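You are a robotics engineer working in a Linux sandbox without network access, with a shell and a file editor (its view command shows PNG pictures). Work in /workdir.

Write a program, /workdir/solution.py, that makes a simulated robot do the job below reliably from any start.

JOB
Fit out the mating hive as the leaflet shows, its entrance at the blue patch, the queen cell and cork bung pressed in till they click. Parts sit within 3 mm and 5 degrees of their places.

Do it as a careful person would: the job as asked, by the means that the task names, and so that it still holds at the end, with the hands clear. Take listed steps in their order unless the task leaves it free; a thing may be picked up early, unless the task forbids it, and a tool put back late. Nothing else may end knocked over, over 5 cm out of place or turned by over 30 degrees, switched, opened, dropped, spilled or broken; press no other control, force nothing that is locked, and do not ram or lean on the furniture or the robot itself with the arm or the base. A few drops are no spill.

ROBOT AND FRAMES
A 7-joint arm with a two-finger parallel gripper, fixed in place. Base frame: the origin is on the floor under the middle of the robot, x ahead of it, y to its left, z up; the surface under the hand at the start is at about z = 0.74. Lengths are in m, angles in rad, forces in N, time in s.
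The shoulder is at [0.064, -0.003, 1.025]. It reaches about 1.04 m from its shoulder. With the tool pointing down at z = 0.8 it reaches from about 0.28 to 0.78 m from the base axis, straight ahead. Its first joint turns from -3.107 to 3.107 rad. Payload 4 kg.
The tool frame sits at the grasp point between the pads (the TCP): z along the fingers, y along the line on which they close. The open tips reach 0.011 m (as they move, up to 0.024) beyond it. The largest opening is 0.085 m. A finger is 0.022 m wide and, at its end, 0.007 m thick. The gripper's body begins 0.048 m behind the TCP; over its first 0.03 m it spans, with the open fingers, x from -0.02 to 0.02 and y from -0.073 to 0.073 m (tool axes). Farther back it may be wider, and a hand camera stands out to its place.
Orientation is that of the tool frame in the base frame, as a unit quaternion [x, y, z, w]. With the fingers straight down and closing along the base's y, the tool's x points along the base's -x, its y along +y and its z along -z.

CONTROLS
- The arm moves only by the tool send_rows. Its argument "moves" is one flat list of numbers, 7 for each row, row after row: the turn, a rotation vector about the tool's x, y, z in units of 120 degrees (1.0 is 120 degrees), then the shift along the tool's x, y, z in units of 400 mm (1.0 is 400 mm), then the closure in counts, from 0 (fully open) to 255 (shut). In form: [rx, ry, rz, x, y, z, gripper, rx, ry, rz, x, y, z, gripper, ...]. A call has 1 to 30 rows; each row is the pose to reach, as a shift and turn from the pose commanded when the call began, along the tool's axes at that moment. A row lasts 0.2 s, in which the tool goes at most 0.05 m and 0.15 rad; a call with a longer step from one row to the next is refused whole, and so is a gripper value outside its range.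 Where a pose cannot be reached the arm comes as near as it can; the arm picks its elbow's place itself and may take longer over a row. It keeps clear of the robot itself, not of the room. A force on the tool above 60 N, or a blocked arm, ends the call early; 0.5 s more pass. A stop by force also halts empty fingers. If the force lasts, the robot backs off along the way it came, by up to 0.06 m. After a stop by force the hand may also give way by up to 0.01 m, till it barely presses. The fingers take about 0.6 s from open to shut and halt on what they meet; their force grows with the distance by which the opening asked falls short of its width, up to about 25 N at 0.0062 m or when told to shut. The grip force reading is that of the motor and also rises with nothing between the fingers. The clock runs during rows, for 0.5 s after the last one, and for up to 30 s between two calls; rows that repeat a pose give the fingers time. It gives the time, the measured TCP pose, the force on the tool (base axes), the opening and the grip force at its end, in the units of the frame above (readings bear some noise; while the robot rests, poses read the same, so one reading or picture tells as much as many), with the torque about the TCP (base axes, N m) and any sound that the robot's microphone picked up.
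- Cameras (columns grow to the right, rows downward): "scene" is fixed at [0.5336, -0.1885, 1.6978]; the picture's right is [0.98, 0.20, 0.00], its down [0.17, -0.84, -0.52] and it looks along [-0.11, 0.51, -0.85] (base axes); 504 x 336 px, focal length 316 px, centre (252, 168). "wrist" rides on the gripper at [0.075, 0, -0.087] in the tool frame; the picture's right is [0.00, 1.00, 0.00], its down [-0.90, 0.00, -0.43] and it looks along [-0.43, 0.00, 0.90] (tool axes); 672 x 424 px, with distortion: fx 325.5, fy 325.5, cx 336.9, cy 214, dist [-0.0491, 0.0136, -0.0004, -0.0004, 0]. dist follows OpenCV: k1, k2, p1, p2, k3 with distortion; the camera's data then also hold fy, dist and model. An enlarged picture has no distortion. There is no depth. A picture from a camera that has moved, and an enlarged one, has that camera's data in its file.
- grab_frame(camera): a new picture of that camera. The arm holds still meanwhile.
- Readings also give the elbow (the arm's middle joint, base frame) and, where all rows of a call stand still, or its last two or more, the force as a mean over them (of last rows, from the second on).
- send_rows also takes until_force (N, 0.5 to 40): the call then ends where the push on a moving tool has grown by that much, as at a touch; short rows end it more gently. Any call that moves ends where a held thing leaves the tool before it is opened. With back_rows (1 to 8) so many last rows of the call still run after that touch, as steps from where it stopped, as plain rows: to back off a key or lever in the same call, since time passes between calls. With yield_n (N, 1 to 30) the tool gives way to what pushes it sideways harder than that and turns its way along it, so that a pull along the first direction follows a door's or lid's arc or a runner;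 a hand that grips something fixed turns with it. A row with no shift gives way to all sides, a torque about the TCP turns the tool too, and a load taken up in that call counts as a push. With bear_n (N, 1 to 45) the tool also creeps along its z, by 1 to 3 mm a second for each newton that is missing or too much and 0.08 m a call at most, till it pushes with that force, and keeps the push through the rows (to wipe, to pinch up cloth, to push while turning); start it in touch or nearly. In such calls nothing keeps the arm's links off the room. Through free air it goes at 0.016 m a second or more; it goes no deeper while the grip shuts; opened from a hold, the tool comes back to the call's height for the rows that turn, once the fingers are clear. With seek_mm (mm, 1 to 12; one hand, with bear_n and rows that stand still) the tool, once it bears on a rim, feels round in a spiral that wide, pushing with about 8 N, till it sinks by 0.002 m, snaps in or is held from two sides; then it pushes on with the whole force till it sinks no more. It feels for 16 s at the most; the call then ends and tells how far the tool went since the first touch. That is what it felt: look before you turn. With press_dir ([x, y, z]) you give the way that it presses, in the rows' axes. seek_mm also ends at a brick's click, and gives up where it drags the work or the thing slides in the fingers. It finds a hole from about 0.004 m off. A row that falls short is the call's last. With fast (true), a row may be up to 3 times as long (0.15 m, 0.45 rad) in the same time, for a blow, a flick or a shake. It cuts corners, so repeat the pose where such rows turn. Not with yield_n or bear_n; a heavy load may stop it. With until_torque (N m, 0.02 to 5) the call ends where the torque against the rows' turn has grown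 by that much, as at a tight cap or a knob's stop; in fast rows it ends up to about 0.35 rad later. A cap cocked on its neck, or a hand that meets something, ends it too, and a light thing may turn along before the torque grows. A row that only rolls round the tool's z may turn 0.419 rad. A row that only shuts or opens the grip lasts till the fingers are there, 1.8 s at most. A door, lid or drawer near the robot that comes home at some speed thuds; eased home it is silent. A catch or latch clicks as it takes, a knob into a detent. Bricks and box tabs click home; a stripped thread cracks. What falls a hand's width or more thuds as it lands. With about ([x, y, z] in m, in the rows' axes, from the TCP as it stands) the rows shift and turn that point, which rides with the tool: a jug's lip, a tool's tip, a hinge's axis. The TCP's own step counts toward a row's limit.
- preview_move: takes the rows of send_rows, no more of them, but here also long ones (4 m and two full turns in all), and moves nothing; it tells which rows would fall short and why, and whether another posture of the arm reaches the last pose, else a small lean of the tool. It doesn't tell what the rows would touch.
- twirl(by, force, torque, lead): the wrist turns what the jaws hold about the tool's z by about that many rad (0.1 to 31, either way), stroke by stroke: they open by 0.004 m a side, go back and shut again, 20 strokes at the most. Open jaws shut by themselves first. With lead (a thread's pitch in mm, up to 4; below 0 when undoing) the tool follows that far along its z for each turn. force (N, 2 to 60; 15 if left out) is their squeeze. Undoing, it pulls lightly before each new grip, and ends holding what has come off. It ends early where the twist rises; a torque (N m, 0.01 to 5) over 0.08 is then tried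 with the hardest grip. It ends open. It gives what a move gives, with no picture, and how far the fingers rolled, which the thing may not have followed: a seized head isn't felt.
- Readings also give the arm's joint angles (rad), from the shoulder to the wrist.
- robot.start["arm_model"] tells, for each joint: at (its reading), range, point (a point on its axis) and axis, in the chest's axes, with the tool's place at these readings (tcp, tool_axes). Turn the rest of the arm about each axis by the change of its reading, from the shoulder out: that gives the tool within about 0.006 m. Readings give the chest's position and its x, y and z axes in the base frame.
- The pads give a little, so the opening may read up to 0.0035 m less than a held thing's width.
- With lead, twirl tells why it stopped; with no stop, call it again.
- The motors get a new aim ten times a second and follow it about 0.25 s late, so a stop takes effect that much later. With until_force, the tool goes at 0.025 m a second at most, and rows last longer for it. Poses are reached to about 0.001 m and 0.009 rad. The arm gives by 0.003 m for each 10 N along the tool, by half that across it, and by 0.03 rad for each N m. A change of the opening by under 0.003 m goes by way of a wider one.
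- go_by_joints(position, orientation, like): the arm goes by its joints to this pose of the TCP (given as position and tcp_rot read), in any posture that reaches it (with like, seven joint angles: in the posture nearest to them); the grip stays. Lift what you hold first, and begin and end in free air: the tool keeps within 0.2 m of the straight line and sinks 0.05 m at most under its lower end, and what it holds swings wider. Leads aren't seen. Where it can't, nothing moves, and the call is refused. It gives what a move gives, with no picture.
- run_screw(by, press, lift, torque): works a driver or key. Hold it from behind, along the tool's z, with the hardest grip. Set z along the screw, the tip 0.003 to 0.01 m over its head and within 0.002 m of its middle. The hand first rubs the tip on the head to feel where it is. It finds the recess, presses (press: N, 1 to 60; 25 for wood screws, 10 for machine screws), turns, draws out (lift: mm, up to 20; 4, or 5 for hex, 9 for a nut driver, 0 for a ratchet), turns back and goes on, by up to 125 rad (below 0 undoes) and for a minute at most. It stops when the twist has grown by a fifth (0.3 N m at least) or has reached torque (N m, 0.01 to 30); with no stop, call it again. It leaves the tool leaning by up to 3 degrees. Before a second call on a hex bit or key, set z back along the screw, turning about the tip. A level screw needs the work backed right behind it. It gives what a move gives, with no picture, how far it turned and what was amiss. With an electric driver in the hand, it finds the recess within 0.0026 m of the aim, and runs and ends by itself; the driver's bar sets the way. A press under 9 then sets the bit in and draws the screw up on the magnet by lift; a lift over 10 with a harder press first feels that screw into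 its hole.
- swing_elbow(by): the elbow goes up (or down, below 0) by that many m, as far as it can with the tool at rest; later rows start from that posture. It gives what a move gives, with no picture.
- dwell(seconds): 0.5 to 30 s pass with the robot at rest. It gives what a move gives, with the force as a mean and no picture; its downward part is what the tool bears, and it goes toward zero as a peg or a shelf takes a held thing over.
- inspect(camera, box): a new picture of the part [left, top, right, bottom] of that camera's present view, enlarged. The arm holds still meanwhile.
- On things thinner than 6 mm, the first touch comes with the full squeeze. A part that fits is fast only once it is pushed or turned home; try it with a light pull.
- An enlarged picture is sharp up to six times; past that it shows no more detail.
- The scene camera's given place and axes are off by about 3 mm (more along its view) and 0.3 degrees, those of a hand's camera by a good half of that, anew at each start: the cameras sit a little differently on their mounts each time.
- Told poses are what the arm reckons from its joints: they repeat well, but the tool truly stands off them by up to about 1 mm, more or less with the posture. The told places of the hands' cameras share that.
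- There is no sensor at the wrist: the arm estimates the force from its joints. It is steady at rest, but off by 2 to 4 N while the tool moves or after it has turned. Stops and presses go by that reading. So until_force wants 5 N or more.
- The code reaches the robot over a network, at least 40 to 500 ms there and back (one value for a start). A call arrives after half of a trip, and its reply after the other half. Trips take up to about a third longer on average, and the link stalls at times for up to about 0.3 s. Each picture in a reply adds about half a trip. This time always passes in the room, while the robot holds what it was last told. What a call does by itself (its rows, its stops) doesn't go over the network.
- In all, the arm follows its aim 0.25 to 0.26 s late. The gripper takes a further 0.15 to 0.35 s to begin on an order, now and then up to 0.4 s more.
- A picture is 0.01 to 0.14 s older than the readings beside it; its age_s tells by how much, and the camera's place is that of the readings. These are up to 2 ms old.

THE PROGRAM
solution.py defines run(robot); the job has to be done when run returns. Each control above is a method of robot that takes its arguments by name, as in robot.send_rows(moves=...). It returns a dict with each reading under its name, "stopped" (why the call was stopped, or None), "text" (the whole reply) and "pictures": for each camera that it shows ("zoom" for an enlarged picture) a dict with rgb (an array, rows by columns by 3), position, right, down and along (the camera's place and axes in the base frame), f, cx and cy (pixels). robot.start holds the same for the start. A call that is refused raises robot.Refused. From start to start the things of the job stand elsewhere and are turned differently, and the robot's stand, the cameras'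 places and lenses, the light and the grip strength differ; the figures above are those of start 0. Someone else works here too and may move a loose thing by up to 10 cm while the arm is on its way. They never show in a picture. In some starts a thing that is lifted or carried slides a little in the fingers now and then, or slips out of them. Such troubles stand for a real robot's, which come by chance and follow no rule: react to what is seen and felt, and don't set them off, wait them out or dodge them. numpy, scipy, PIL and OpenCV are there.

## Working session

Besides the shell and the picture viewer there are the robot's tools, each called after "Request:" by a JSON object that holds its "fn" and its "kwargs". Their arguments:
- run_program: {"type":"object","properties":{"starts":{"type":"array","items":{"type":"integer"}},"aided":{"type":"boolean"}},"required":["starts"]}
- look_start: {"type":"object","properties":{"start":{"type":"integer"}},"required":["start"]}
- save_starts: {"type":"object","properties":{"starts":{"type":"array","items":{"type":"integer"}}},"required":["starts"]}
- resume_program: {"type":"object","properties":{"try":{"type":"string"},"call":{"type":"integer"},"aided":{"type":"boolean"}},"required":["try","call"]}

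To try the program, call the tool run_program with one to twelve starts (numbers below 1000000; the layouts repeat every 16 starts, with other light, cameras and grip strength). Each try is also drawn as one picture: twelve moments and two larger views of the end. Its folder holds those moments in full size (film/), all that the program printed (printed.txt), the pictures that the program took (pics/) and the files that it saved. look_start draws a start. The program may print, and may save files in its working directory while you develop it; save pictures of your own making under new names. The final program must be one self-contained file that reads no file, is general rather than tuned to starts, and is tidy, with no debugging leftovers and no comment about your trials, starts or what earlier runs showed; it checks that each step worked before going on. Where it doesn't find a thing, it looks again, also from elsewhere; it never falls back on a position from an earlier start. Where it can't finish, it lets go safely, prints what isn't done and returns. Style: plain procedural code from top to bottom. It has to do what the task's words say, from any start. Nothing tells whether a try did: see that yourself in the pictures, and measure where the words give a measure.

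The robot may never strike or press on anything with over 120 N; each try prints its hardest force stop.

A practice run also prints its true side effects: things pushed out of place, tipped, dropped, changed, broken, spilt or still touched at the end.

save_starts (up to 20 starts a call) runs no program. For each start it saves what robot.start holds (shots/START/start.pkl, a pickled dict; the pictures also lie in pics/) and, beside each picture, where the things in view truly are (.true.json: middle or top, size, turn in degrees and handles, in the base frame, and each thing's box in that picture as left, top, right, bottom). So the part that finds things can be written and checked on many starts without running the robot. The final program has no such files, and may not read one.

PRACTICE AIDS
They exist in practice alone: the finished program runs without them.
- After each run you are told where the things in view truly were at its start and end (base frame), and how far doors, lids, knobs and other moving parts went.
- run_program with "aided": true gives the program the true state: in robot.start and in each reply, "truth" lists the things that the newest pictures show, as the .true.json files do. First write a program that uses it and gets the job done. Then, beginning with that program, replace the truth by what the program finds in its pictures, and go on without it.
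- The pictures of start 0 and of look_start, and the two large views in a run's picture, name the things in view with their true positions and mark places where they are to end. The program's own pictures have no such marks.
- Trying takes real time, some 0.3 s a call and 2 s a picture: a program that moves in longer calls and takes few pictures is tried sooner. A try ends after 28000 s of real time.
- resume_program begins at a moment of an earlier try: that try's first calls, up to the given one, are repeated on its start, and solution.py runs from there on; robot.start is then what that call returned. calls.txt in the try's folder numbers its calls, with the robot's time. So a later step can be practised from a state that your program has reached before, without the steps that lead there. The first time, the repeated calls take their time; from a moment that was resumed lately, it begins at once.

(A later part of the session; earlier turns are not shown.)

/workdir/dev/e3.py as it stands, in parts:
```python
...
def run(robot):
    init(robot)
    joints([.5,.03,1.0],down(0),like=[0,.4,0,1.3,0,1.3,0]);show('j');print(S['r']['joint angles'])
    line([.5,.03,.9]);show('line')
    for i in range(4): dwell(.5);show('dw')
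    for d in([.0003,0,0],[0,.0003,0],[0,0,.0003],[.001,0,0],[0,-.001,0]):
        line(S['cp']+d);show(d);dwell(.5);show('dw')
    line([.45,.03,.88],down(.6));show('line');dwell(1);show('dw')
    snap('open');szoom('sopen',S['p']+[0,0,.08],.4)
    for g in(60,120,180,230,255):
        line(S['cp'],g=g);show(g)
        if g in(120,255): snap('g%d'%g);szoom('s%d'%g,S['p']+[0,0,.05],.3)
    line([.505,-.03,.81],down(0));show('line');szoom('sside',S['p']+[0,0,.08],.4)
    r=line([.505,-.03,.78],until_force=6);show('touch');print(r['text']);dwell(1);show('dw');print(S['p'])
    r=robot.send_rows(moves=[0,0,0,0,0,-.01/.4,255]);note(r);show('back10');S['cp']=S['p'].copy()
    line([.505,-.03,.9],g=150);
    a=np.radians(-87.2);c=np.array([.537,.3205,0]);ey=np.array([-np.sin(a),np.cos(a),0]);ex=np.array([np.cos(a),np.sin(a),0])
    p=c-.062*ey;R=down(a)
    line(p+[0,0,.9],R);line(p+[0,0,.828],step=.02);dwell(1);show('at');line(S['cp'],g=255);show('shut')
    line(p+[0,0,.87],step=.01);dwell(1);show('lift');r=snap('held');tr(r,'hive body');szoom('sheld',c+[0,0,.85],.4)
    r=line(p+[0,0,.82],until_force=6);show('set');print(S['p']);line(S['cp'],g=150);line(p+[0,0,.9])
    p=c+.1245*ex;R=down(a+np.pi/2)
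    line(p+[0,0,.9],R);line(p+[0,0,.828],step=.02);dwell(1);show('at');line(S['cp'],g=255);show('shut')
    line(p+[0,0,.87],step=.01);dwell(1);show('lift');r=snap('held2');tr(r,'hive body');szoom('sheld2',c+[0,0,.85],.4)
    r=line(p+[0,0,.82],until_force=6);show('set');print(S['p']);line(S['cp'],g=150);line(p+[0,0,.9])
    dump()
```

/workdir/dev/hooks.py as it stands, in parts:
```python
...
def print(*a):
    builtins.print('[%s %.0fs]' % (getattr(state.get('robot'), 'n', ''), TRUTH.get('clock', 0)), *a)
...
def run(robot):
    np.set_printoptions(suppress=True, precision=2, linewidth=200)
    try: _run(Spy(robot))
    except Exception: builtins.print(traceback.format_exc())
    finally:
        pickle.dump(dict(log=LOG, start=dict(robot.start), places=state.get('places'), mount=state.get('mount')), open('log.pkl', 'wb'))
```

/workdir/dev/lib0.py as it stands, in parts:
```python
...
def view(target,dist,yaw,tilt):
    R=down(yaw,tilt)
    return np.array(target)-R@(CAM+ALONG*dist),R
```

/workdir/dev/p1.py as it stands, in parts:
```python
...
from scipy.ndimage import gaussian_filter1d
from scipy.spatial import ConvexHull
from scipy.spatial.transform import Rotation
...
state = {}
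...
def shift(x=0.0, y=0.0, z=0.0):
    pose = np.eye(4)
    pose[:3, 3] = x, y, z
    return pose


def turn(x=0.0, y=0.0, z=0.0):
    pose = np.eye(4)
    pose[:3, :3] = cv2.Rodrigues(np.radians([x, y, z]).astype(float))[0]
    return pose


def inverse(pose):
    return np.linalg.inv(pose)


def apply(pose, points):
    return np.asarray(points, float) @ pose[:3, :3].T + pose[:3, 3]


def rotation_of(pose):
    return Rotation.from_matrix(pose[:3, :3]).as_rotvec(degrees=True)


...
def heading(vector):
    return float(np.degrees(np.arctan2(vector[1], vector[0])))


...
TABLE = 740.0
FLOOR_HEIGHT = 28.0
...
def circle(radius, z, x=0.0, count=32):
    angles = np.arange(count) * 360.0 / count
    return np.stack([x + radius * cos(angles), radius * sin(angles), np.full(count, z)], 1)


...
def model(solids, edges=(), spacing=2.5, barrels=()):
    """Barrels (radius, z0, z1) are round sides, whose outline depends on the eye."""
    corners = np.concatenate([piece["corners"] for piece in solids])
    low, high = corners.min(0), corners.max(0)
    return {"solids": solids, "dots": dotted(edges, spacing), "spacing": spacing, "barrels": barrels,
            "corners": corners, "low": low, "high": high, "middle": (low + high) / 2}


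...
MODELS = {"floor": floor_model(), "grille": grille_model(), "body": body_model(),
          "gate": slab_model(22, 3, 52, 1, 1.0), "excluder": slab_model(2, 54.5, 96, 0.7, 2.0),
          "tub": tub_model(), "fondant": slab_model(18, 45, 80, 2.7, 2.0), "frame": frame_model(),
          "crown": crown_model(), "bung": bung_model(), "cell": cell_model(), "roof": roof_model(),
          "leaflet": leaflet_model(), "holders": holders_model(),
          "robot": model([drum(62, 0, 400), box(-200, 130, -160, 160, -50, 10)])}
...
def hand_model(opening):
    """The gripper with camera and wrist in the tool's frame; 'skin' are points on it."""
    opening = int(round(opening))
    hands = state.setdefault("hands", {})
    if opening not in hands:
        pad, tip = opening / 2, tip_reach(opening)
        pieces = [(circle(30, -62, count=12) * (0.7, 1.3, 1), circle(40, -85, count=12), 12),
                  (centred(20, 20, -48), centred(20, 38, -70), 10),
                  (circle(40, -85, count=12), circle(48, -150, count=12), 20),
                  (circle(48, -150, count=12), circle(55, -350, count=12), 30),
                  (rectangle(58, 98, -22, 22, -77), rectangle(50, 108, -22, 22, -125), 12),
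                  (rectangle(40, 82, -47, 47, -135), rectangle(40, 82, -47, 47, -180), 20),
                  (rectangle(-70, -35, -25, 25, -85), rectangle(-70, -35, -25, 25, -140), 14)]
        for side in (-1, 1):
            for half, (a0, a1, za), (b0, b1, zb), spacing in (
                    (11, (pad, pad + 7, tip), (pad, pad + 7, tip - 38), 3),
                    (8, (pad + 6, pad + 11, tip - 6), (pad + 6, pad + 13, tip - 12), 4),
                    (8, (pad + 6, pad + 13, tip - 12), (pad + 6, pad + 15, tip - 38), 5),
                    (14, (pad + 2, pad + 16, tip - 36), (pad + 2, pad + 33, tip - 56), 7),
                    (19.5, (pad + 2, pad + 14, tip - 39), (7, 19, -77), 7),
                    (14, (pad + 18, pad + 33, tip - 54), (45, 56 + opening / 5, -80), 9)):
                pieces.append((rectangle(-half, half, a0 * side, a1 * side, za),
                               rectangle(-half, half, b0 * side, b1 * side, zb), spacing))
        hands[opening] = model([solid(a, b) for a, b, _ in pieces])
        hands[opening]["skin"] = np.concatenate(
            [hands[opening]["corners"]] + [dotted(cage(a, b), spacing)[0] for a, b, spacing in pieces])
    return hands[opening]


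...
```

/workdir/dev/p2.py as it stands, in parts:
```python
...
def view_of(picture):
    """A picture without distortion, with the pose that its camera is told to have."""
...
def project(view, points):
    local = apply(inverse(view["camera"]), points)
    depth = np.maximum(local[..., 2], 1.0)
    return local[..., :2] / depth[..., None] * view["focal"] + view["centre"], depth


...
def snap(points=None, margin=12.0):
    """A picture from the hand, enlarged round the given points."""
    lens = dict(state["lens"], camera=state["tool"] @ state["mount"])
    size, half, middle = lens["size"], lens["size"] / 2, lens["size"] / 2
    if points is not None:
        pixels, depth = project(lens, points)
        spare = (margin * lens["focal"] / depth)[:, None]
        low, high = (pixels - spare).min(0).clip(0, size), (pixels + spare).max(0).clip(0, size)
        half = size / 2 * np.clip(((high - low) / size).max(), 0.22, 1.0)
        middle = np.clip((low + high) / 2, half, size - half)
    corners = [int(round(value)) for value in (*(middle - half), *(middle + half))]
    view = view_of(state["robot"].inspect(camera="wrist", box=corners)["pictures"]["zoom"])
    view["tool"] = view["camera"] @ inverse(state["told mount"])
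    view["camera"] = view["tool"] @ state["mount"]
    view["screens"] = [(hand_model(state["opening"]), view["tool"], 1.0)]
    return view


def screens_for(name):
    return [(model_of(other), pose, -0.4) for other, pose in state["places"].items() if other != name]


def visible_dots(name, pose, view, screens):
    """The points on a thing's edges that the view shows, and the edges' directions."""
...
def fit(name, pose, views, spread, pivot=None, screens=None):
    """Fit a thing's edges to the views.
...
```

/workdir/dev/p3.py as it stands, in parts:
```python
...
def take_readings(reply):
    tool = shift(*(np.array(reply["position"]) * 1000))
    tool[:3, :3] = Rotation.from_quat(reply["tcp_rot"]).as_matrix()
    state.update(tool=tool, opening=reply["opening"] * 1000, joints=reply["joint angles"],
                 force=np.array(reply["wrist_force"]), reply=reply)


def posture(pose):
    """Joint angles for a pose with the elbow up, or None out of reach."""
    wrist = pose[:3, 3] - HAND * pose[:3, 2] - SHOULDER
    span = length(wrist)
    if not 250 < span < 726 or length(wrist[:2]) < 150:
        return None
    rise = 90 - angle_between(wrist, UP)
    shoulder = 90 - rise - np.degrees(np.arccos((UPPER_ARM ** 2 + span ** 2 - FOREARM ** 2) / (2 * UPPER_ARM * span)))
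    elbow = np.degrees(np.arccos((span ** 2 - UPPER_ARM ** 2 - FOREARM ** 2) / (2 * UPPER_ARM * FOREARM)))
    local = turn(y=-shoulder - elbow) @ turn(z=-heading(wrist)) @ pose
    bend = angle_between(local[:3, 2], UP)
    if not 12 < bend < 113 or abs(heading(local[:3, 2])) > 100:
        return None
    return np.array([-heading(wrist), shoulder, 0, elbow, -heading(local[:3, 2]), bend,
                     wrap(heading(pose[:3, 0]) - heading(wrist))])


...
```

```bash
cd /workdir && cat dev/hooks.py dev/e5.py dev/mk.sh; cat dev/meas.py 2>/dev/null | head -150
```

```text
# ---- development hooks
import pickle, builtins, traceback
LOG = []
TRUTH = {}
class Spy:
    def __init__(s, robot): s.r = robot; s.start = robot.start; s.Refused = robot.Refused; s.n = 0; s.last = None
    def __getattr__(s, k):
        def call(**kw):
            s.n += 1
            r = getattr(s.r, k)(**kw); s.last = r
            if 'clock' in r: TRUTH['clock'] = r['clock']
            if r.get('truth'): TRUTH['now'] = r['truth']
            extra = [l for l in r['text'].split('\n') if l.split(':')[0] not in ('clock','position','tcp_rot','wrist_force','torque','opening','grip_force','joint angles','elbow','chest position','chest axes',"joints allow a turn about the tool's z of")]
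            extra = [l for l in extra if 'as much as was asked' not in l and 'mean' not in l[:40]]
            if extra and k not in ('inspect', 'grab_frame'): print('   >>', k, extra)
            return r
        return call
def print(*a):
    builtins.print('[%s %.0fs]' % (getattr(state.get('robot'), 'n', ''), TRUTH.get('clock', 0)), *a)
_snap = snap
def snap(*a, **k):
    v = _snap(*a, **k); r = state['robot'].last
    import sys
    LOG.append(dict(n=state['robot'].n, picture=r['pictures']['zoom'], truth=r.get('truth'), tool=v['tool'], mount=state['mount'], opening=state['opening'],
                    places=dict(state['places']), held=state['held'], by=sys._getframe(1).f_code.co_name, fits=[]))
    v['id'] = len(LOG) - 1
    return v
_fit = fit
def fit(name, pose, views, spread, pivot=None, screens=None):
    out = _fit(name, pose, views, spread, pivot, screens)
    if LOG: LOG[-1]['fits'].append(dict(name=name, start=pose, views=[v.get('id') for v in views], spread=spread, pivot=pivot, pose=out[0], support=out[1]))
    return out
def brief(T): return '%s %s' % (np.round(T[:3, 3], 1), np.round(rotation_of(T), 2))
_run = run
def run(robot):
    np.set_printoptions(suppress=True, precision=2, linewidth=200)
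    try: _run(Spy(robot))
    except Exception: builtins.print(traceback.format_exc())
    finally:
        pickle.dump(dict(log=LOG, start=dict(robot.start), places=state.get('places'), mount=state.get('mount')), open('log.pkl', 'wb'))
def begin(robot):
    state.clear()
    state.update(robot=robot, held=None, places={"robot": shift(*SHOULDER[:2], TABLE)})
    take_readings(robot.start)
    state.update(aim=state["tool"], closure=255 * max(0.0, 1 - state["opening"] / 85),
                 lens=view_of(robot.start["pictures"]["wrist"]))
    state["mount"] = state["told mount"] = inverse(state["tool"]) @ state["lens"]["camera"]

def calibrate(hive):
    views=[];corners=apply(hive,MODELS["floor"]["corners"])
    bearing=heading(hive[:3,3]-SHOULDER)
    spot=apply(hive,(0,-40,190))
    poses=[shift(*spot)@turn(z=bearing+roll)@DOWN for roll in (120,0,-120)]
    poses+=[shift(*apply(hive,(x,-70,z)))@turn(z=bearing+roll)@DOWN@turn(y=t) for x,z,roll,t in((70,250,-60,15),(-70,200,0,25))]
    for pose in poses:
        print('cal',travel(pose,85),state['joints'])
        views.append(snap(corners))
    return views

def run(robot):
    begin(robot)
    fr=sorted([t for t in robot.start['truth'] if t['name']=='comb frame'],key=lambda t:-t['centre'][1])[0]
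    hive=shift(fr['centre'][0]*1000,fr['centre'][1]*1000,768)@turn(z=fr['yaw'])@shift(-195)
    move(shift(z=max(0,1100-state['aim'][2,3]))@state['aim'],45)
    first=from_polar((20,420,1130,0,0,0))
    print('joints',go_by_joints(first),state['joints'])
    snap()
    calibrate(hive)
    for x in(400,140,-140,-400):
        p=viewpoint(apply(hive,(x,-50,-28)),470,aim=8)
        print('survey',brief(p),travel(p,85),state['joints'],np.radians(posture(p)))
        snap()
    r=robot.grab_frame(camera='scene');LOG[-1]['scene']=r['pictures']['scene'];LOG[-1]['struth']=r['truth']
#!/bin/bash
cd /workdir; cat dev/p1.py dev/p2.py dev/p3.py "$@" dev/hooks.py > solution.py; python3 -c "import solution"
import numpy as np,pickle,cv2
from scipy.spatial.transform import Rotation as Rot
from scipy.optimize import least_squares
from scipy.ndimage import map_coordinates
def load(run):
    D={}
    for p in pickle.load(open(f'runs/{run}/pics.pkl','rb')):
        rgb=p['rgb']
        if 'dist' in p: rgb=cv2.undistort(rgb,np.array([[p['f'],0,p['cx']],[0,p['f'],p['cy']],[0,0,1]]),np.array(p['dist']))
        D[p['tag']]=dict(rgb=rgb,p=np.array(p['position'])*1000,R=Rot.from_matrix(np.array([p['right'],p['down'],p['along']]).T).as_matrix(),f=p['f'],c=np.array([p['cx'],p['cy']]),tp=p['tp']*1000,tR=p['tR'],tag=p['tag'])
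    return D
def cal(v,k):
    w=dict(v);w['p']=v['p']+v['R']@k[:3];w['R']=v['R']@Rot.from_rotvec(np.array(k[3:6])/1000).as_matrix()
    if len(k)>6:w['f']=v['f']*(1+k[6]/1000)
    if len(k)>7:w['c']=v['c']+k[7]
    return w
def proj(v,P):
    c=(P-v['p'])@v['R'];return c[...,:2]/c[...,2:]*v['f']+v['c']
def ray(v,px):
    d=v['R']@np.r_[(np.array(px)-v['c'])/v['f'],1];return d/np.linalg.norm(d)
def tri(*obs):
    A=np.zeros((3,3));b=np.zeros(3)
    for v,px in obs:
        d=ray(v,px);M=np.eye(3)-np.outer(d,d);A+=M;b+=M@v['p']
    return np.linalg.solve(A,b)
def pose(x,y,z,yaw):
    T=np.eye(4);T[:3,:3]=Rot.from_euler('z',yaw,degrees=True).as_matrix();T[:3,3]=x,y,z;return T
def ap(T,P): return np.asarray(P,float)@T[:3,:3].T+T[:3,3]
def hit(v,px,T,axis,val):
    Ti=np.linalg.inv(T);o=ap(Ti,v['p']);d=Ti[:3,:3]@ray(v,px);return np.round(o+d*(val-o[axis])/d[axis],1)
def rect(v,T,z,xr,yr,s=4,axis=2,step=10):
    xs=np.arange(xr[0],xr[1],1/s);ys=np.arange(yr[1],yr[0],-1/s);X,Y=np.meshgrid(xs,ys)
    L=[X,Y];L.insert(axis,X*0+z)
    q=proj(v,ap(T,np.stack(L,-1))).astype(np.float32)
    im=cv2.remap(v['rgb'],q[...,0],q[...,1],cv2.INTER_CUBIC)
    im=((im/255.)**.7*255).astype(np.uint8)
    for x in range(int(np.ceil(xr[0]/step))*step,xr[1],step):
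        cv2.putText(im,str(x),(int((x-xr[0])*s)-10,10),0,.35,(0,255,255))
        for y in range(int(np.ceil(yr[0]/step))*step,yr[1],step):
            cv2.circle(im,(int((x-xr[0])*s),int((yr[1]-y)*s)),1,(0,255,255),-1)
            cv2.putText(im,str(y),(0,int((yr[1]-y)*s)+3),0,.35,(0,255,255))
    return im
def save(im,n='tmp/a.png'): cv2.imwrite(n,im[...,::-1])
def mont(ims,n):
    w=max(i.shape[1] for i in ims);h=max(i.shape[0] for i in ims)
    W=np.zeros((h*((len(ims)+n-1)//n),w*n,3),np.uint8)
    for k,i in enumerate(ims): W[h*(k//n):h*(k//n)+i.shape[0],w*(k%n):w*(k%n)+i.shape[1]]=i
    return W
def rectl(x0,x1,y0,y1,z):
    c=[(x0,y0,z),(x1,y0,z),(x1,y1,z),(x0,y1,z)];return [(c[i],c[(i+1)%4]) for i in range(4)]
def circ(x,y,z,r,n=24):
    c=[(x+r*np.cos(a),y+r*np.sin(a),z) for a in np.arange(n)*2*np.pi/n];return [(c[i],c[(i+1)%n]) for i in range(n)]
def hidden(o,P,boxes,eps=.6):
    h=np.zeros(len(P),bool);d=o-P;d[np.abs(d)<1e-9]=1e-9
    for b in boxes:
        lo=np.array(b[0::2])+eps;hi=np.array(b[1::2])-eps
        t0=(lo-P)/d;t1=(hi-P)/d
        a=np.minimum(t0,t1).max(1);e=np.maximum(t0,t1).min(1)
        h|=(a<e)&(e>0)&(a<1)
    return h
FING=[(-13,13,41,75,-60,13),(-13,13,-75,-41,-60,13)]
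def pfit(views,model,par,fixed=(),reach=(3,2,1.2,.8,.6),show=None,gap=3):
    names=[k for k in par if k not in fixed];par=dict(par)
    def K(q): return [q.get(k,0) for k in('tx','ty','tz','wx','wy','wz','df','dc')]
    seg0=np.array(model(par)[0],float);cnt=np.maximum(1,(np.linalg.norm(seg0[:,1]-seg0[:,0],axis=1)/gap).astype(int)).clip(1,25)
    idx=np.repeat(np.arange(len(seg0)),cnt);fr=np.concatenate([(np.arange(n)+.5)/n for n in cnt])[:,None]
    def pts(q):
        s=np.array(model(q)[0],float);T=pose(q['X'],q['Y'],q['Z'],q['A']);d=s[idx,1]-s[idx,0]
        return s[idx,0]+d*fr,d/np.linalg.norm(d,axis=1)[:,None],T
    p0=dict(par)
    for L in reach:
        P,D,T=pts(par);obs=[]
        for v0 in views:
            v=cal(v0,K(par));W=ap(T,P);q=proj(v,W);t=proj(v,ap(T,P+D*.1))-q;t/=np.linalg.norm(t,axis=1)[:,None];n=t[:,::-1]*[1,-1]
            ok=~hidden(ap(np.linalg.inv(T),v['p']),P,model(par)[1])&~hidden((v['p']-v['tp'])@v['tR'],(W-v['tp'])@v['tR'],FING)&(q>6).all(1)&(q<np.array(v['rgb'].shape[1::-1])-6).all(1)
            sc=v['f']/np.linalg.norm(W-v['p'],axis=1).mean();Lp=max(L*sc,1.5);s=np.arange(-Lp-1,Lp+1.01,.25)
            im=cv2.GaussianBlur(v['rgb'].astype(np.float32),(0,0),.8)
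            pr=0
            for a in(-2,-1,0,1,2):
                g=(q[:,None]+n[:,None]*s[None,:,None]+t[:,None]*a).astype(np.float32);pr=pr+cv2.remap(im,g[...,0],g[...,1],cv2.INTER_CUBIC)/5
            G=np.linalg.norm(pr[:,4:]-pr[:,:-4],axis=2);s=s[2:-2];j=G.argmax(1);ok&=(j>0)&(j<len(s)-1)&(G.max(1)>2.5)
            j=j.clip(1,len(s)-2);r=np.arange(len(j));a,b,c=G[r,j-1],G[r,j],G[r,j+1];o=s[j]+.125*(a-c)/(a-2*b+c-1e-6)
            obs.append((v0,ok,q+n*o[:,None],n,sc))
        def res(x):
            q=dict(par);q.update(zip(names,x));P,D,T=pts(q);W=ap(T,P)
            return np.concatenate([((proj(cal(v,K(q)),W[ok])-e[ok])*n[ok]).sum(1)/sc for v,ok,e,n,sc in obs]+[np.array([(q[k]-p0[k])*.02 for k in names])])
        r=least_squares(res,[par[k] for k in names],loss='cauchy',f_scale=L/4);par.update(zip(names,r.x))
    print('med res mm %.3f n %d'%(np.median(np.abs(r.fun)),len(r.fun)),{k:round(float(v),2) for k,v in par.items() if k in names})
    if show:
        P,D,T=pts(par);ims=[]
        for v,ok,e,n,sc in obs:
            im=((v['rgb']/255.)**.7*255).astype(np.uint8)
            for q in proj(cal(v,K(par)),ap(T,P[ok])): cv2.circle(im,(int(q[0]*16),int(q[1]*16)),14,(0,255,255),-1,cv2.LINE_AA,4)
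            ims.append(im)
        save(mont(ims,show))
    return par
import io,contextlib
KN='tx ty tz wx wy wz'.split()
def repose(V,model,par,reach=(4,2.5,1.5,.8,.6)):
    out=[]
    for v in V:
        q=dict(par);q.update({k:0 for k in KN})
        with contextlib.redirect_stdout(io.StringIO()): q=pfit([v],model,q,fixed=[k for k in q if k not in KN],reach=reach)
        out.append(cal(v,[q[k] for k in KN]))
    return out
```

View /workdir/start0/pics/000_scene.png

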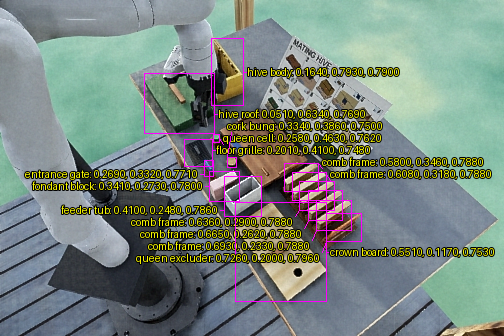

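```bash
cd /workdir && sed -i 's/return np.array(\[-heading(wrist), shoulder/return np.array([heading(wrist), shoulder/' dev/p3.py && cat > dev/off.py <<'EOF'
"""offline helpers"""
import sys,pickle,numpy as np,cv2,time,os,glob
os.chdir('/workdir')
np.set_printoptions(suppress=True,precision=2,linewidth=200)
for _f in sorted(glob.glob('dev/p[0-9].py')): exec(compile(open(_f).read(),_f,'exec'))
TN={'hive body':'body','floor grille':'grille','feeder tub':'tub','comb frame':'frame','fondant block':'fondant','entrance gate':'gate','crown board':'crown','hive roof':'roof','queen excluder':'excluder','queen cell':'cell','cork bung':'bung','leaflet':'leaflet'}
def rundir(run):
    if isinstance(run,int): return sorted(glob.glob('runs/%03d_*'%run))[0]
    return run if run.startswith('runs') else 'runs/'+run
def load(run):
    D=pickle.load(open(rundir(run)+'/log.pkl','rb'))
    state.clear();state.update(held=None,places={})
    take_readings(D['start']);state['lens']=view_of(D['start']['pictures']['wrist'])
    state['mount']=state['told mount']=inverse(state['tool'])@state['lens']['camera'];state['aim']=state['tool']
    return D
def V(e,mount=None):
    v=view_of(e['picture']);v['tool']=v['camera']@inverse(state['told mount']);v['camera']=v['tool']@(e['mount'] if mount is None else mount)
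    v['screens']=[(hand_model(e['opening']),v['tool'],1.0)];v['raw']=e['picture']['rgb'];return v
def brief(T): return '%s %s'%(np.round(T[:3,3],2),np.round(rotation_of(T),2))
def bright(im,g=.75): return ((np.clip(im,0,255)/255.)**g*255).astype(np.uint8)
def dots(im,px,col=(0,255,255),r=10,k=1):
    for q in px:
        q=(q+.5)*k-.5
        if abs(q).max()<5000: cv2.circle(im,(int(q[0]*16),int(q[1]*16)),r,col,-1,cv2.LINE_AA,4)
    return im
def draw(v,items,k=1,screens=None):
    im=bright(v.get('raw',v['rgb']))
    if k!=1: im=cv2.resize(im,None,fx=k,fy=k,interpolation=cv2.INTER_CUBIC)
    im=np.ascontiguousarray(im)
    cols=[(0,255,255),(255,0,255),(0,255,0),(255,0,0),(80,80,255)]
    for i,(n,p) in enumerate(items):
        dots(im,project(v,visible_dots(n,p,v,screens_for(n) if screens is None else screens)[0])[0],cols[i%5],k=k)
    return im
def mont(ims,n):
    w=max(i.shape[1] for i in ims);h=max(i.shape[0] for i in ims)
    W=np.zeros((h*((len(ims)+n-1)//n),w*n,3),np.uint8)
    for k,i in enumerate(ims): W[h*(k//n):h*(k//n)+i.shape[0],w*(k%n):w*(k%n)+i.shape[1]]=i
    return W
def save(im,n='tmp/a.png'): cv2.imwrite(n,np.ascontiguousarray(im[...,::-1]))
def label(im,t,y=14): 
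    im=np.ascontiguousarray(im);cv2.putText(im,t,(4,y),0,.5,(0,0,0),3);cv2.putText(im,t,(4,y),0,.5,(255,255,0),1);return im
EOF
cat > tmp/t.py <<'EOF'
exec(open('/workdir/dev/off.py').read())
D=load('008_start4');L=D['log']
fr=sorted([t for t in D['start']['truth'] if t['name']=='comb frame'],key=lambda t:-t['centre'][1])[0]
hive=shift(fr['centre'][0]*1000,fr['centre'][1]*1000,768)@turn(z=fr['yaw'])@shift(-195)
print(brief(state['told mount']))
ims=[]
for e in L[1:10]:
    v=V(e);t=time.time()
    p,s,f=fit('floor',hive,[v],(4,4,4,.7,.7,.7))
    print(brief(inverse(hive)@p),round(s,2),round(time.time()-t,2))
    im=draw(v,[('floor',p)])
    dots(im,project(v,apply(v['tool'],hand_model(85)['skin']))[0],(255,0,0))
    ims.append(im)
save(mont(ims,3))
EOF
python3 tmp/t.py
```

```text
[ 76.4  -1.4 -88.2] [-19.93 -19.93  88.46]
[-0.  0.  0.] [0. 0. 0.] 0.0 0.0
[-0.  0.  0.] [0. 0. 0.] 0.0 0.0
[-0.  0.  0.] [0. 0. 0.] 0.0 0.0
[-0.  0.  0.] [0. 0. 0.] 0.0 0.0
[-0.  0.  0.] [0. 0. 0.] 0.0 0.0
[-0.  0.  0.] [0. 0. 0.] 0.0 0.0
[-0.  0.  0.] [0. 0. 0.] 0.0 0.0
[-0.  0.  0.] [0. 0. 0.] 0.0 0.0
[-0.  0.  0.] [0. 0. 0.] 0.0 0.0
```

View /workdir/tmp/a.png

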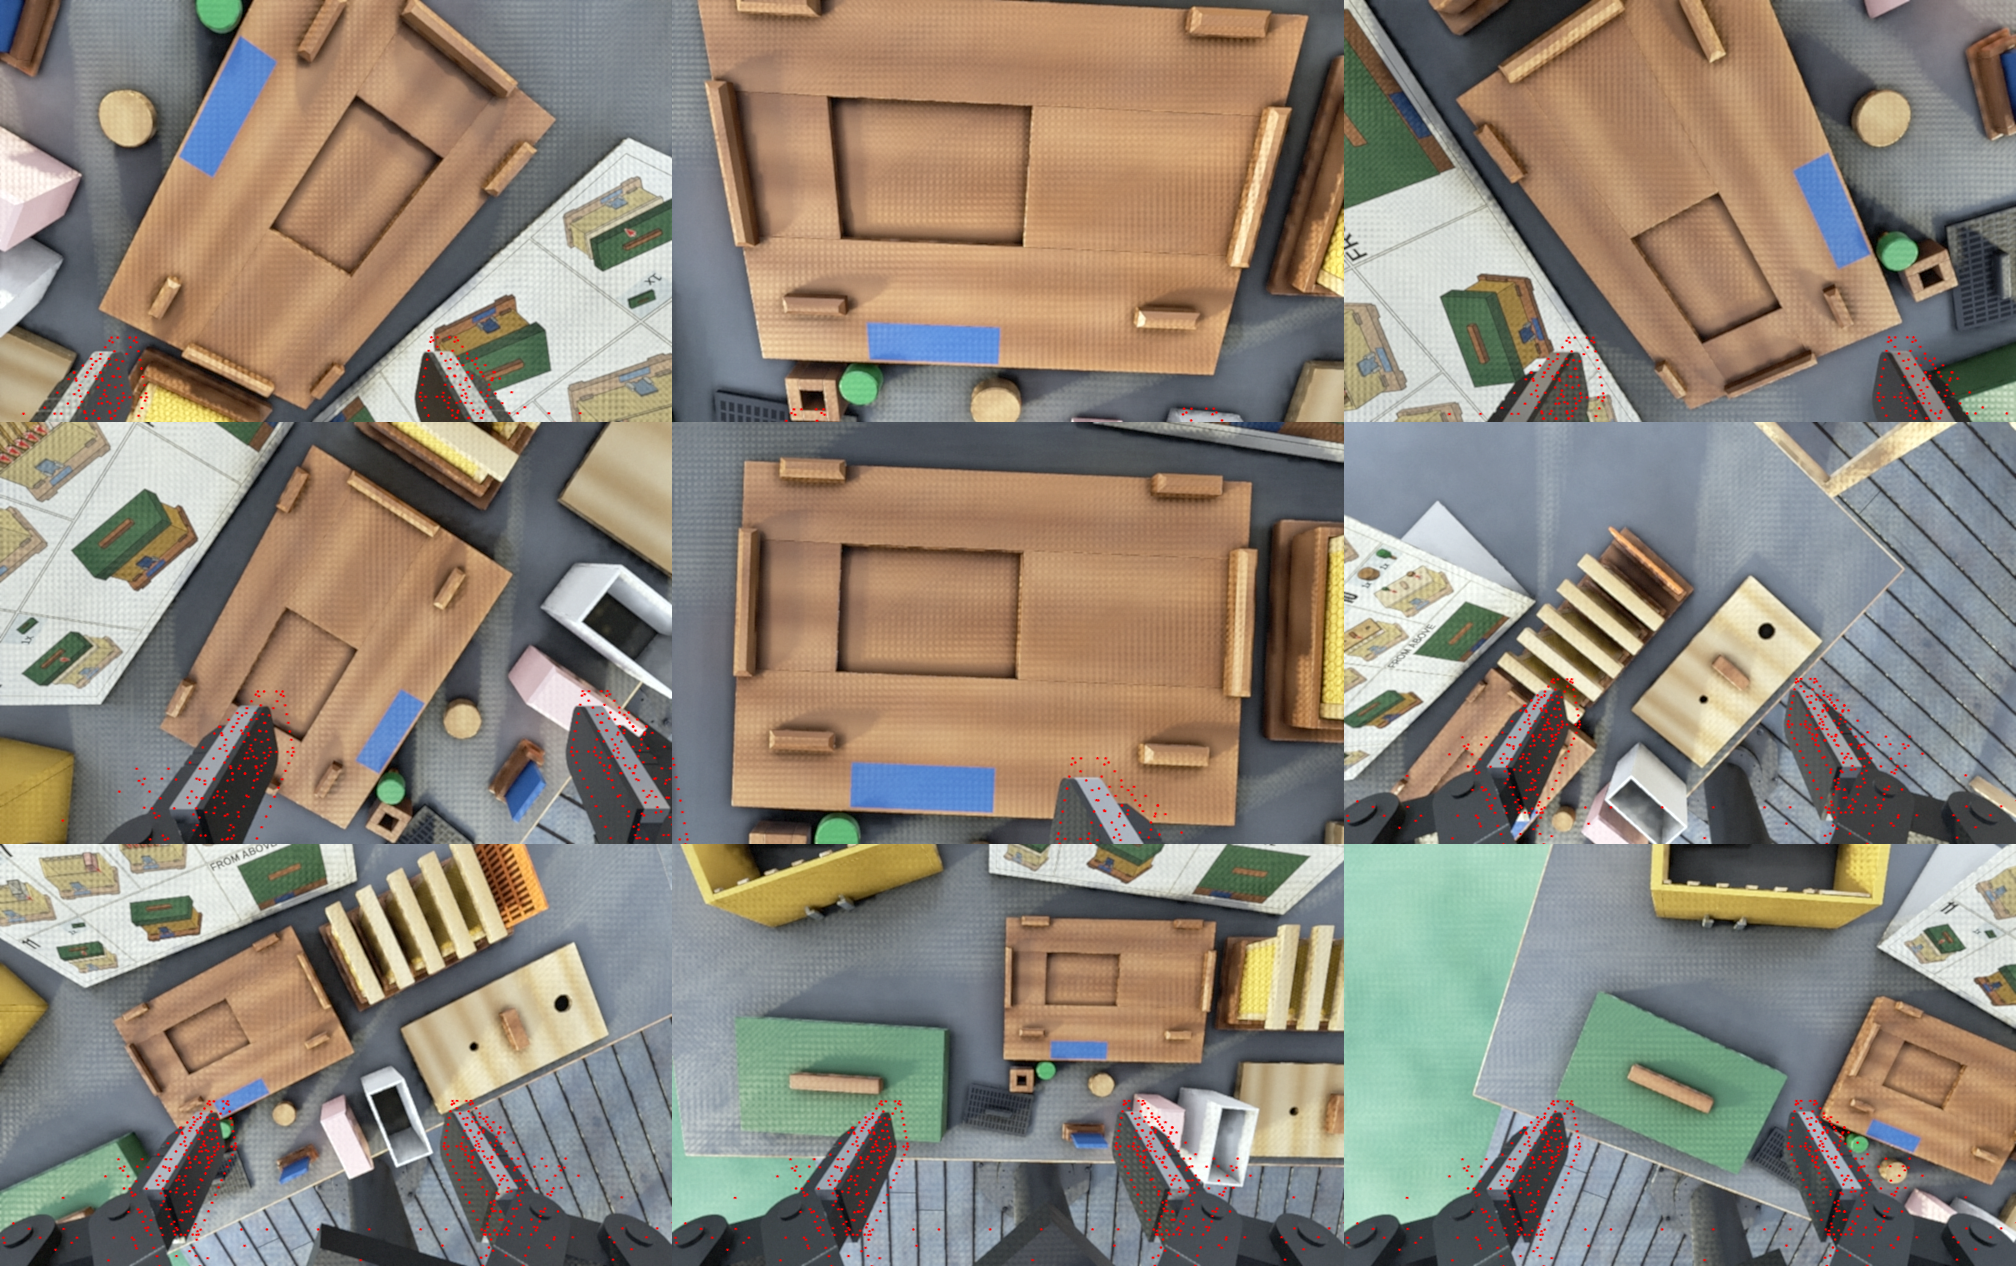

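```bash
cd /workdir && python3 - <<'EOF'
import re
s=open('dev/p1.py').read()
s=s.replace('''        hands[opening]["skin"] = np.concatenate(''','''        hands[opening]["fingers"] = model(hands[opening]["solids"][7:])
        hands[opening]["skin"] = np.concatenate(''')
open('dev/p1.py','w').write(s)
s=open('dev/p2.py').read()
s=s.replace('(hand_model(state["opening"]), view["tool"], 1.0)','(hand_model(state["opening"])["fingers"], view["tool"], 1.0)')
open('dev/p2.py','w').write(s)
s=open('dev/off.py').read()
s=s.replace("(hand_model(e['opening']),v","(hand_model(e['opening'])['fingers'],v")
open('dev/off.py','w').write(s)
EOF
sed -i '/hand_model(85)/d' tmp/t.py; python3 tmp/t.py
```

```text
[ 76.4  -1.4 -88.2] [-19.93 -19.93  88.46]
[ 2.44 -2.9   2.4 ] [-0.42 -0.15 -0.08] 0.85 0.03
[-2.21 -4.77  3.21] [ 0.13  0.14 -0.1 ] 0.78 0.03
[-1.14  0.55  2.59] [-0.15 -0.02 -0.09] 0.88 0.03
[-3.65 -1.81  1.49] [-0.08  0.15 -0.08] 0.9 0.03
[-1.77 -5.37  0.73] [-0.15 -0.21 -0.05] 0.8 0.03
[-4.7  -1.48  2.14] [ 0.06 -0.16 -0.02] 0.96 0.01
[-3.67 -3.3   2.04] [-0.09  0.33 -0.03] 0.88 0.02
[-1.68 -4.85  0.43] [-0.11 -0.17 -0.06] 0.86 0.02
[ 1.13 -5.5  -0.4 ] [-0.18  0.2   0.06] 0.77 0.02
```

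View /workdir/tmp/a.png

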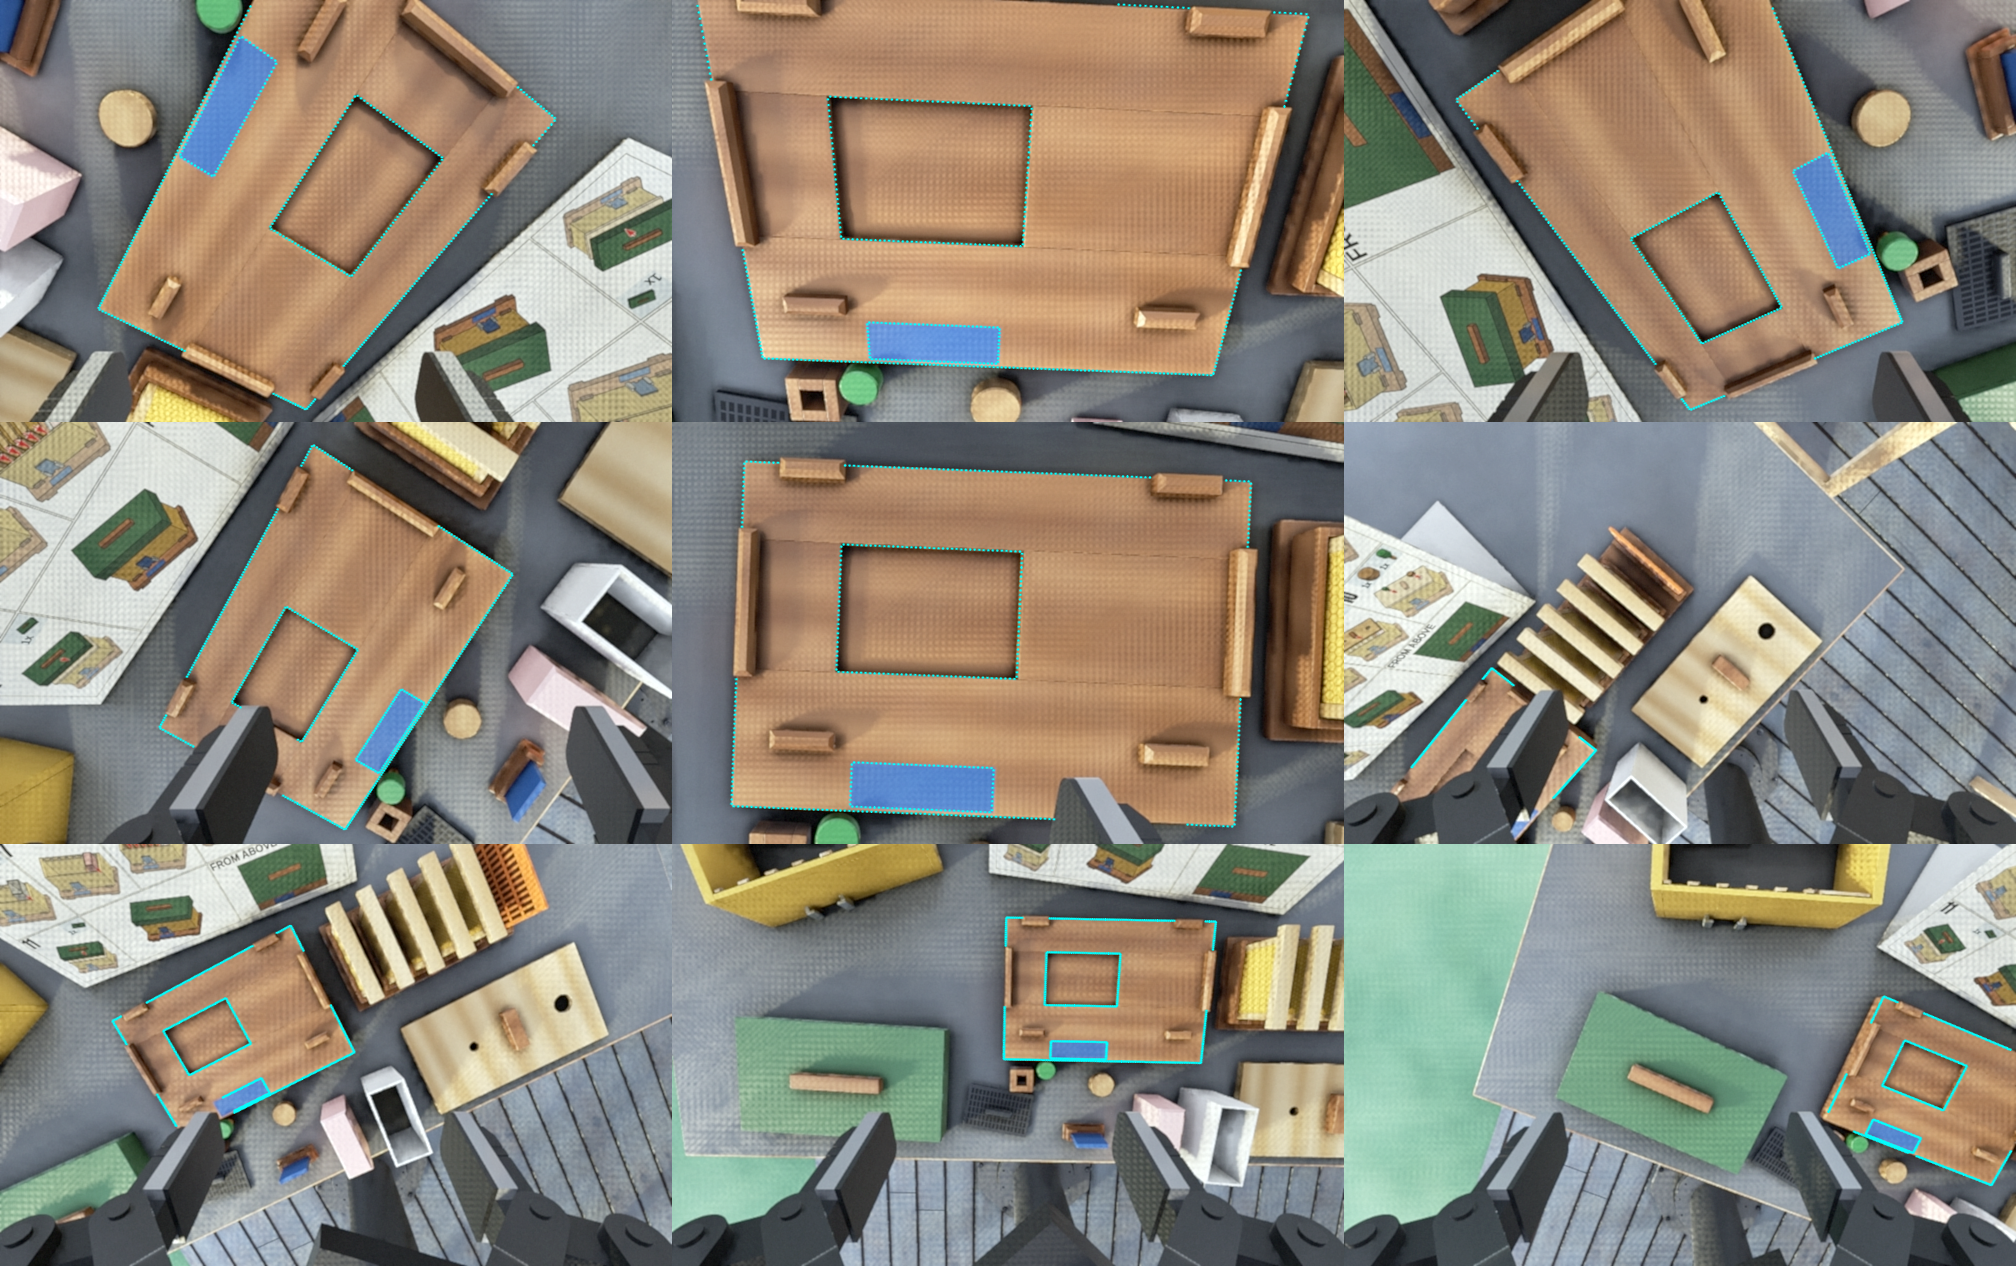

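```bash
cd /workdir && cat >> dev/p2.py <<'EOF'
def solve_mount(views, hive):
    """The camera's true place on the hand and the hive's pose, from several views of the floor board."""
    middle = shift(*MODELS["floor"]["middle"])
    sightings = []
    for view in views:
        pose, support, firmness = fit("floor", hive, [view], (5, 5, 5, 1, 1, 1))
        if support > 0.5:
            doubt = np.linalg.inv(firmness) + np.diag([0.25, 0.25, 0.3, 0.06, 0.06, 0.05]) ** 2
            sightings.append((view["tool"], inverse(view["camera"]) @ pose @ middle, np.linalg.inv(np.linalg.cholesky(doubt))))

    def poses(values):
        return (state["told mount"] @ shift(*values[:3]) @ turn(*values[3:6]),
                shift(*values[6:9]) @ turn(z=values[9]))

    def misfit(values):
        mount, floor = poses(values)
        errors = [values[:6] / (2, 2, 3, 0.2, 0.2, 0.2), [(values[8] - TABLE - FLOOR_HEIGHT) / 0.7]]
        for tool, seen, weight in sightings:
            found, wanted = tool @ mount @ seen, floor @ middle
            errors.append(weight @ np.r_[found[:3, 3] - wanted[:3, 3], rotation_of(found @ inverse(wanted))])
        return np.concatenate(errors)

    result = least_squares(misfit, np.r_[np.zeros(6), hive[:3, 3], heading(hive[:3, 0])], loss="soft_l1", f_scale=2)
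    return (*poses(result.x), len(sightings), result)


EOF
sed -i 's/^from scipy.spatial import ConvexHull/from scipy.optimize import least_squares\nfrom scipy.spatial import ConvexHull/' dev/p1.py
cat > tmp/t.py <<'EOF'
exec(open('/workdir/dev/off.py').read())
for s in range(16):
    S=pickle.load(open(f'shots/{s}/start.pkl','rb'));print(s,S['chest position'],S['position'],S['arm_model']['joints'][0] if 'joints' in S['arm_model'] else S['arm_model'].keys())
ims=[]
for run in('008_start4','008_start2'):
    D=load(run);L=D['log']
    fr=sorted([t for t in D['start']['truth'] if t['name']=='comb frame'],key=lambda t:-t['centre'][1])[0]
    hive=shift(fr['centre'][0]*1000,fr['centre'][1]*1000,768)@turn(z=fr['yaw'])@shift(-195)
    for sl in (slice(1,6),slice(1,4),slice(1,10)):
        m,h,n,r=solve_mount([V(e) for e in L[sl]],hive)
        print(brief(m),brief(inverse(hive)@h),n,r.x[:6]);print(np.sqrt(np.diag(np.linalg.inv(r.jac.T@r.jac))))
    m,h,n,r=solve_mount([V(e) for e in L[1:6]],hive)
    for e in L[1:10]:
        v=V(e,m);p,s,f=fit('floor',h,[v],(4,4,4,.7,.7,.7));print(brief(inverse(h)@p),np.sqrt(np.diag(np.linalg.inv(f))))
    v=V(L[4],m);im=draw(v,[],k=2)
    dots(im,project(v,apply(v['tool'],hand_model(85)['skin']))[0],(255,0,0),k=2,r=20);ims.append(im[400:])
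save(mont(ims,1))
EOF
python3 tmp/t.py
```

```text
0 [0.0, -0.0001, 1.0247] [0.3011, 0.3387, 1.0699] dict_keys(['at', 'range', 'point', 'axis', 'slides', 'tcp', 'tool_axes'])
1 [-0.0001, 0.0, 1.0247] [0.4579, -0.0445, 1.0182] dict_keys(['at', 'range', 'point', 'axis', 'slides', 'tcp', 'tool_axes'])
2 [-0.0001, 0.0, 1.0248] [0.4562, -0.0611, 1.0765] dict_keys(['at', 'range', 'point', 'axis', 'slides', 'tcp', 'tool_axes'])
3 [-0.0001, 0.0002, 1.0249] [0.208, 0.4101, 1.0018] dict_keys(['at', 'range', 'point', 'axis', 'slides', 'tcp', 'tool_axes'])
4 [-0.0001, 0.0, 1.0249] [0.4773, -0.03, 1.0876] dict_keys(['at', 'range', 'point', 'axis', 'slides', 'tcp', 'tool_axes'])
5 [0.0001, -0.0, 1.025] [0.3992, 0.2027, 1.0948] dict_keys(['at', 'range', 'point', 'axis', 'slides', 'tcp', 'tool_axes'])
6 [-0.0001, -0.0, 1.0248] [0.4634, 0.2834, 1.0649] dict_keys(['at', 'range', 'point', 'axis', 'slides', 'tcp', 'tool_axes'])
7 [0.0001, 0.0, 1.0247] [0.4892, -0.0664, 1.0715] dict_keys(['at', 'range', 'point', 'axis', 'slides', 'tcp', 'tool_axes'])
8 [0.0002, 0.0, 1.0249] [0.4784, -0.2769, 0.9962] dict_keys(['at', 'range', 'point', 'axis', 'slides', 'tcp', 'tool_axes'])
9 [-0.0, 0.0, 1.0246] [0.1693, 0.4274, 1.0723] dict_keys(['at', 'range', 'point', 'axis', 'slides', 'tcp', 'tool_axes'])
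10 [0.0001, -0.0001, 1.0247] [0.4112, 0.0899, 1.0797] dict_keys(['at', 'range', 'point', 'axis', 'slides', 'tcp', 'tool_axes'])
11 [-0.0001, -0.0, 1.0249] [0.4475, 0.1066, 1.1001] dict_keys(['at', 'range', 'point', 'axis', 'slides', 'tcp', 'tool_axes'])
12 [-0.0001, 0.0002, 1.0248] [0.4259, 0.1523, 0.9927] dict_keys(['at', 'range', 'point', 'axis', 'slides', 'tcp', 'tool_axes'])
13 [0.0, -0.0, 1.0247] [0.4377, -0.1401, 1.09] dict_keys(['at', 'range', 'point', 'axis', 'slides', 'tcp', 'tool_axes'])
14 [-0.0001, -0.0, 1.0248] [0.5007, -0.2116, 1.0035] dict_keys(['at', 'range', 'point', 'axis', 'slides', 'tcp', 'tool_axes'])
15 [0.0002, -0.0001, 1.0248] [0.4663, 0.0969, 1.0992] dict_keys(['at', 'range', 'point', 'axis', 'slides', 'tcp', 'tool_axes'])
[ 78.54   0.28 -85.95] [-19.97 -19.86  88.5 ] [-0.16 -2.37  0.13] [ 0.    0.   -0.12] 5 [ 1.67 -2.9   1.12  0.02  0.06  0.05]
[0.45 0.56 0.53 0.09 0.08 0.11 0.16 0.15 0.54 0.11]
[ 78.7   -0.09 -85.76] [-20.06 -19.83  88.47] [-0.33 -2.45  0.19] [ 0.    0.   -0.09] 3 [ 1.31 -3.13  1.22 -0.02  0.14  0.04]
[0.6  0.65 0.67 0.1  0.12 0.19 0.2  0.19 0.69 0.21]
[ 78.43   0.07 -86.  ] [-19.98 -19.83  88.42] [-0.19 -2.23  0.28] [ 0.    0.   -0.02] 9 [ 1.47 -2.78  1.12  0.03  0.1  -0.02]
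[0.31 0.48 0.53 0.07 0.04 0.04 0.15 0.14 0.55 0.05]
[-0.32 -0.01  0.04] [-0.38 -0.09  0.02] [0.13 0.14 0.31 0.18 0.25 0.08]
[-0.08 -0.2   0.7 ] [ 0.17  0.12 -0.05] [0.13 0.12 0.23 0.16 0.15 0.07]
[0.05 0.11 0.13] [-0.21  0.    0.01] [0.17 0.16 0.34 0.27 0.2  0.09]
[-0.03  0.32 -0.37] [-0.11  0.1  -0.01] [0.17 0.17 0.41 0.29 0.25 0.09]
[ 0.28 -0.   -0.48] [-0.13 -0.27  0.02] [0.11 0.11 0.22 0.16 0.19 0.06]
[-1.23  1.33  0.23] [ 0.02 -0.03  0.09] [0.9  1.06 1.72 0.57 0.63 0.29]
[-0.17  0.59  0.66] [-0.16  0.23  0.07] [0.27 0.31 0.83 0.45 0.42 0.16]
[ 0.59  0.24 -0.77] [-0.11 -0.17  0.02] [0.27 0.25 0.79 0.38 0.42 0.13]
[ 2.05  0.08 -1.59] [-0.27  0.13  0.14] [0.69 0.66 0.96 0.28 0.41 0.17]
[ 74.22   4.17 -88.2 ] [-19.95 -20.    88.44] [-0.89  0.33 -0.22] [ 0.    0.   -0.07] 5 [ 2.54  0.51 -0.14  0.03 -0.01  0.05]
[0.44 0.54 0.52 0.09 0.07 0.1  0.14 0.16 0.54 0.11]
[ 74.52   3.61 -88.28] [-20.08 -19.97  88.38] [-0.93  0.3  -0.03] [ 0.    0.   -0.02] 3 [ 1.98  0.28 -0.34 -0.03  0.1   0.02]
[0.6  0.64 0.66 0.1  0.12 0.19 0.16 0.22 0.68 0.21]
[ 74.1    4.43 -88.22] [-19.9  -20.03  88.43] [-0.89  0.47 -0.15] [ 0.    0.   -0.06] 9 [ 2.8   0.63 -0.11  0.05 -0.05  0.02]
[0.34 0.47 0.52 0.06 0.05 0.04 0.13 0.15 0.53 0.05]
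[-0.19  0.11 -0.04] [-0.35 -0.12  0.03] [0.1  0.16 0.32 0.19 0.25 0.08]
[ 0.03 -0.08  0.37] [ 0.11  0.06 -0.06] [0.11 0.14 0.24 0.15 0.18 0.07]
[ 0.16  0.03 -0.15] [-0.21 -0.05  0.03] [0.11 0.21 0.35 0.19 0.3  0.09]
[-0.28  0.2  -0.63] [-0.22  0.03  0.02] [0.14 0.21 0.43 0.24 0.33 0.09]
[0.06 0.03 0.1 ] [-0.21 -0.12 -0.  ] [0.1  0.13 0.24 0.15 0.2  0.07]
[-0.74  0.34  0.04] [-0.05 -0.09  0.13] [0.46 1.96 2.54 0.58 0.65 0.36]
[ 0.08  0.45 -0.04] [-0.32  0.17  0.07] [0.21 0.36 0.87 0.42 0.53 0.16]
[ 0.38  0.47 -0.32] [-0.19 -0.2   0.01] [0.19 0.32 0.81 0.34 0.45 0.14]
[0.99 0.39 0.58] [-0.17 -0.18 -0.03] [0.49 1.74 1.98 0.45 0.59 0.33]
```

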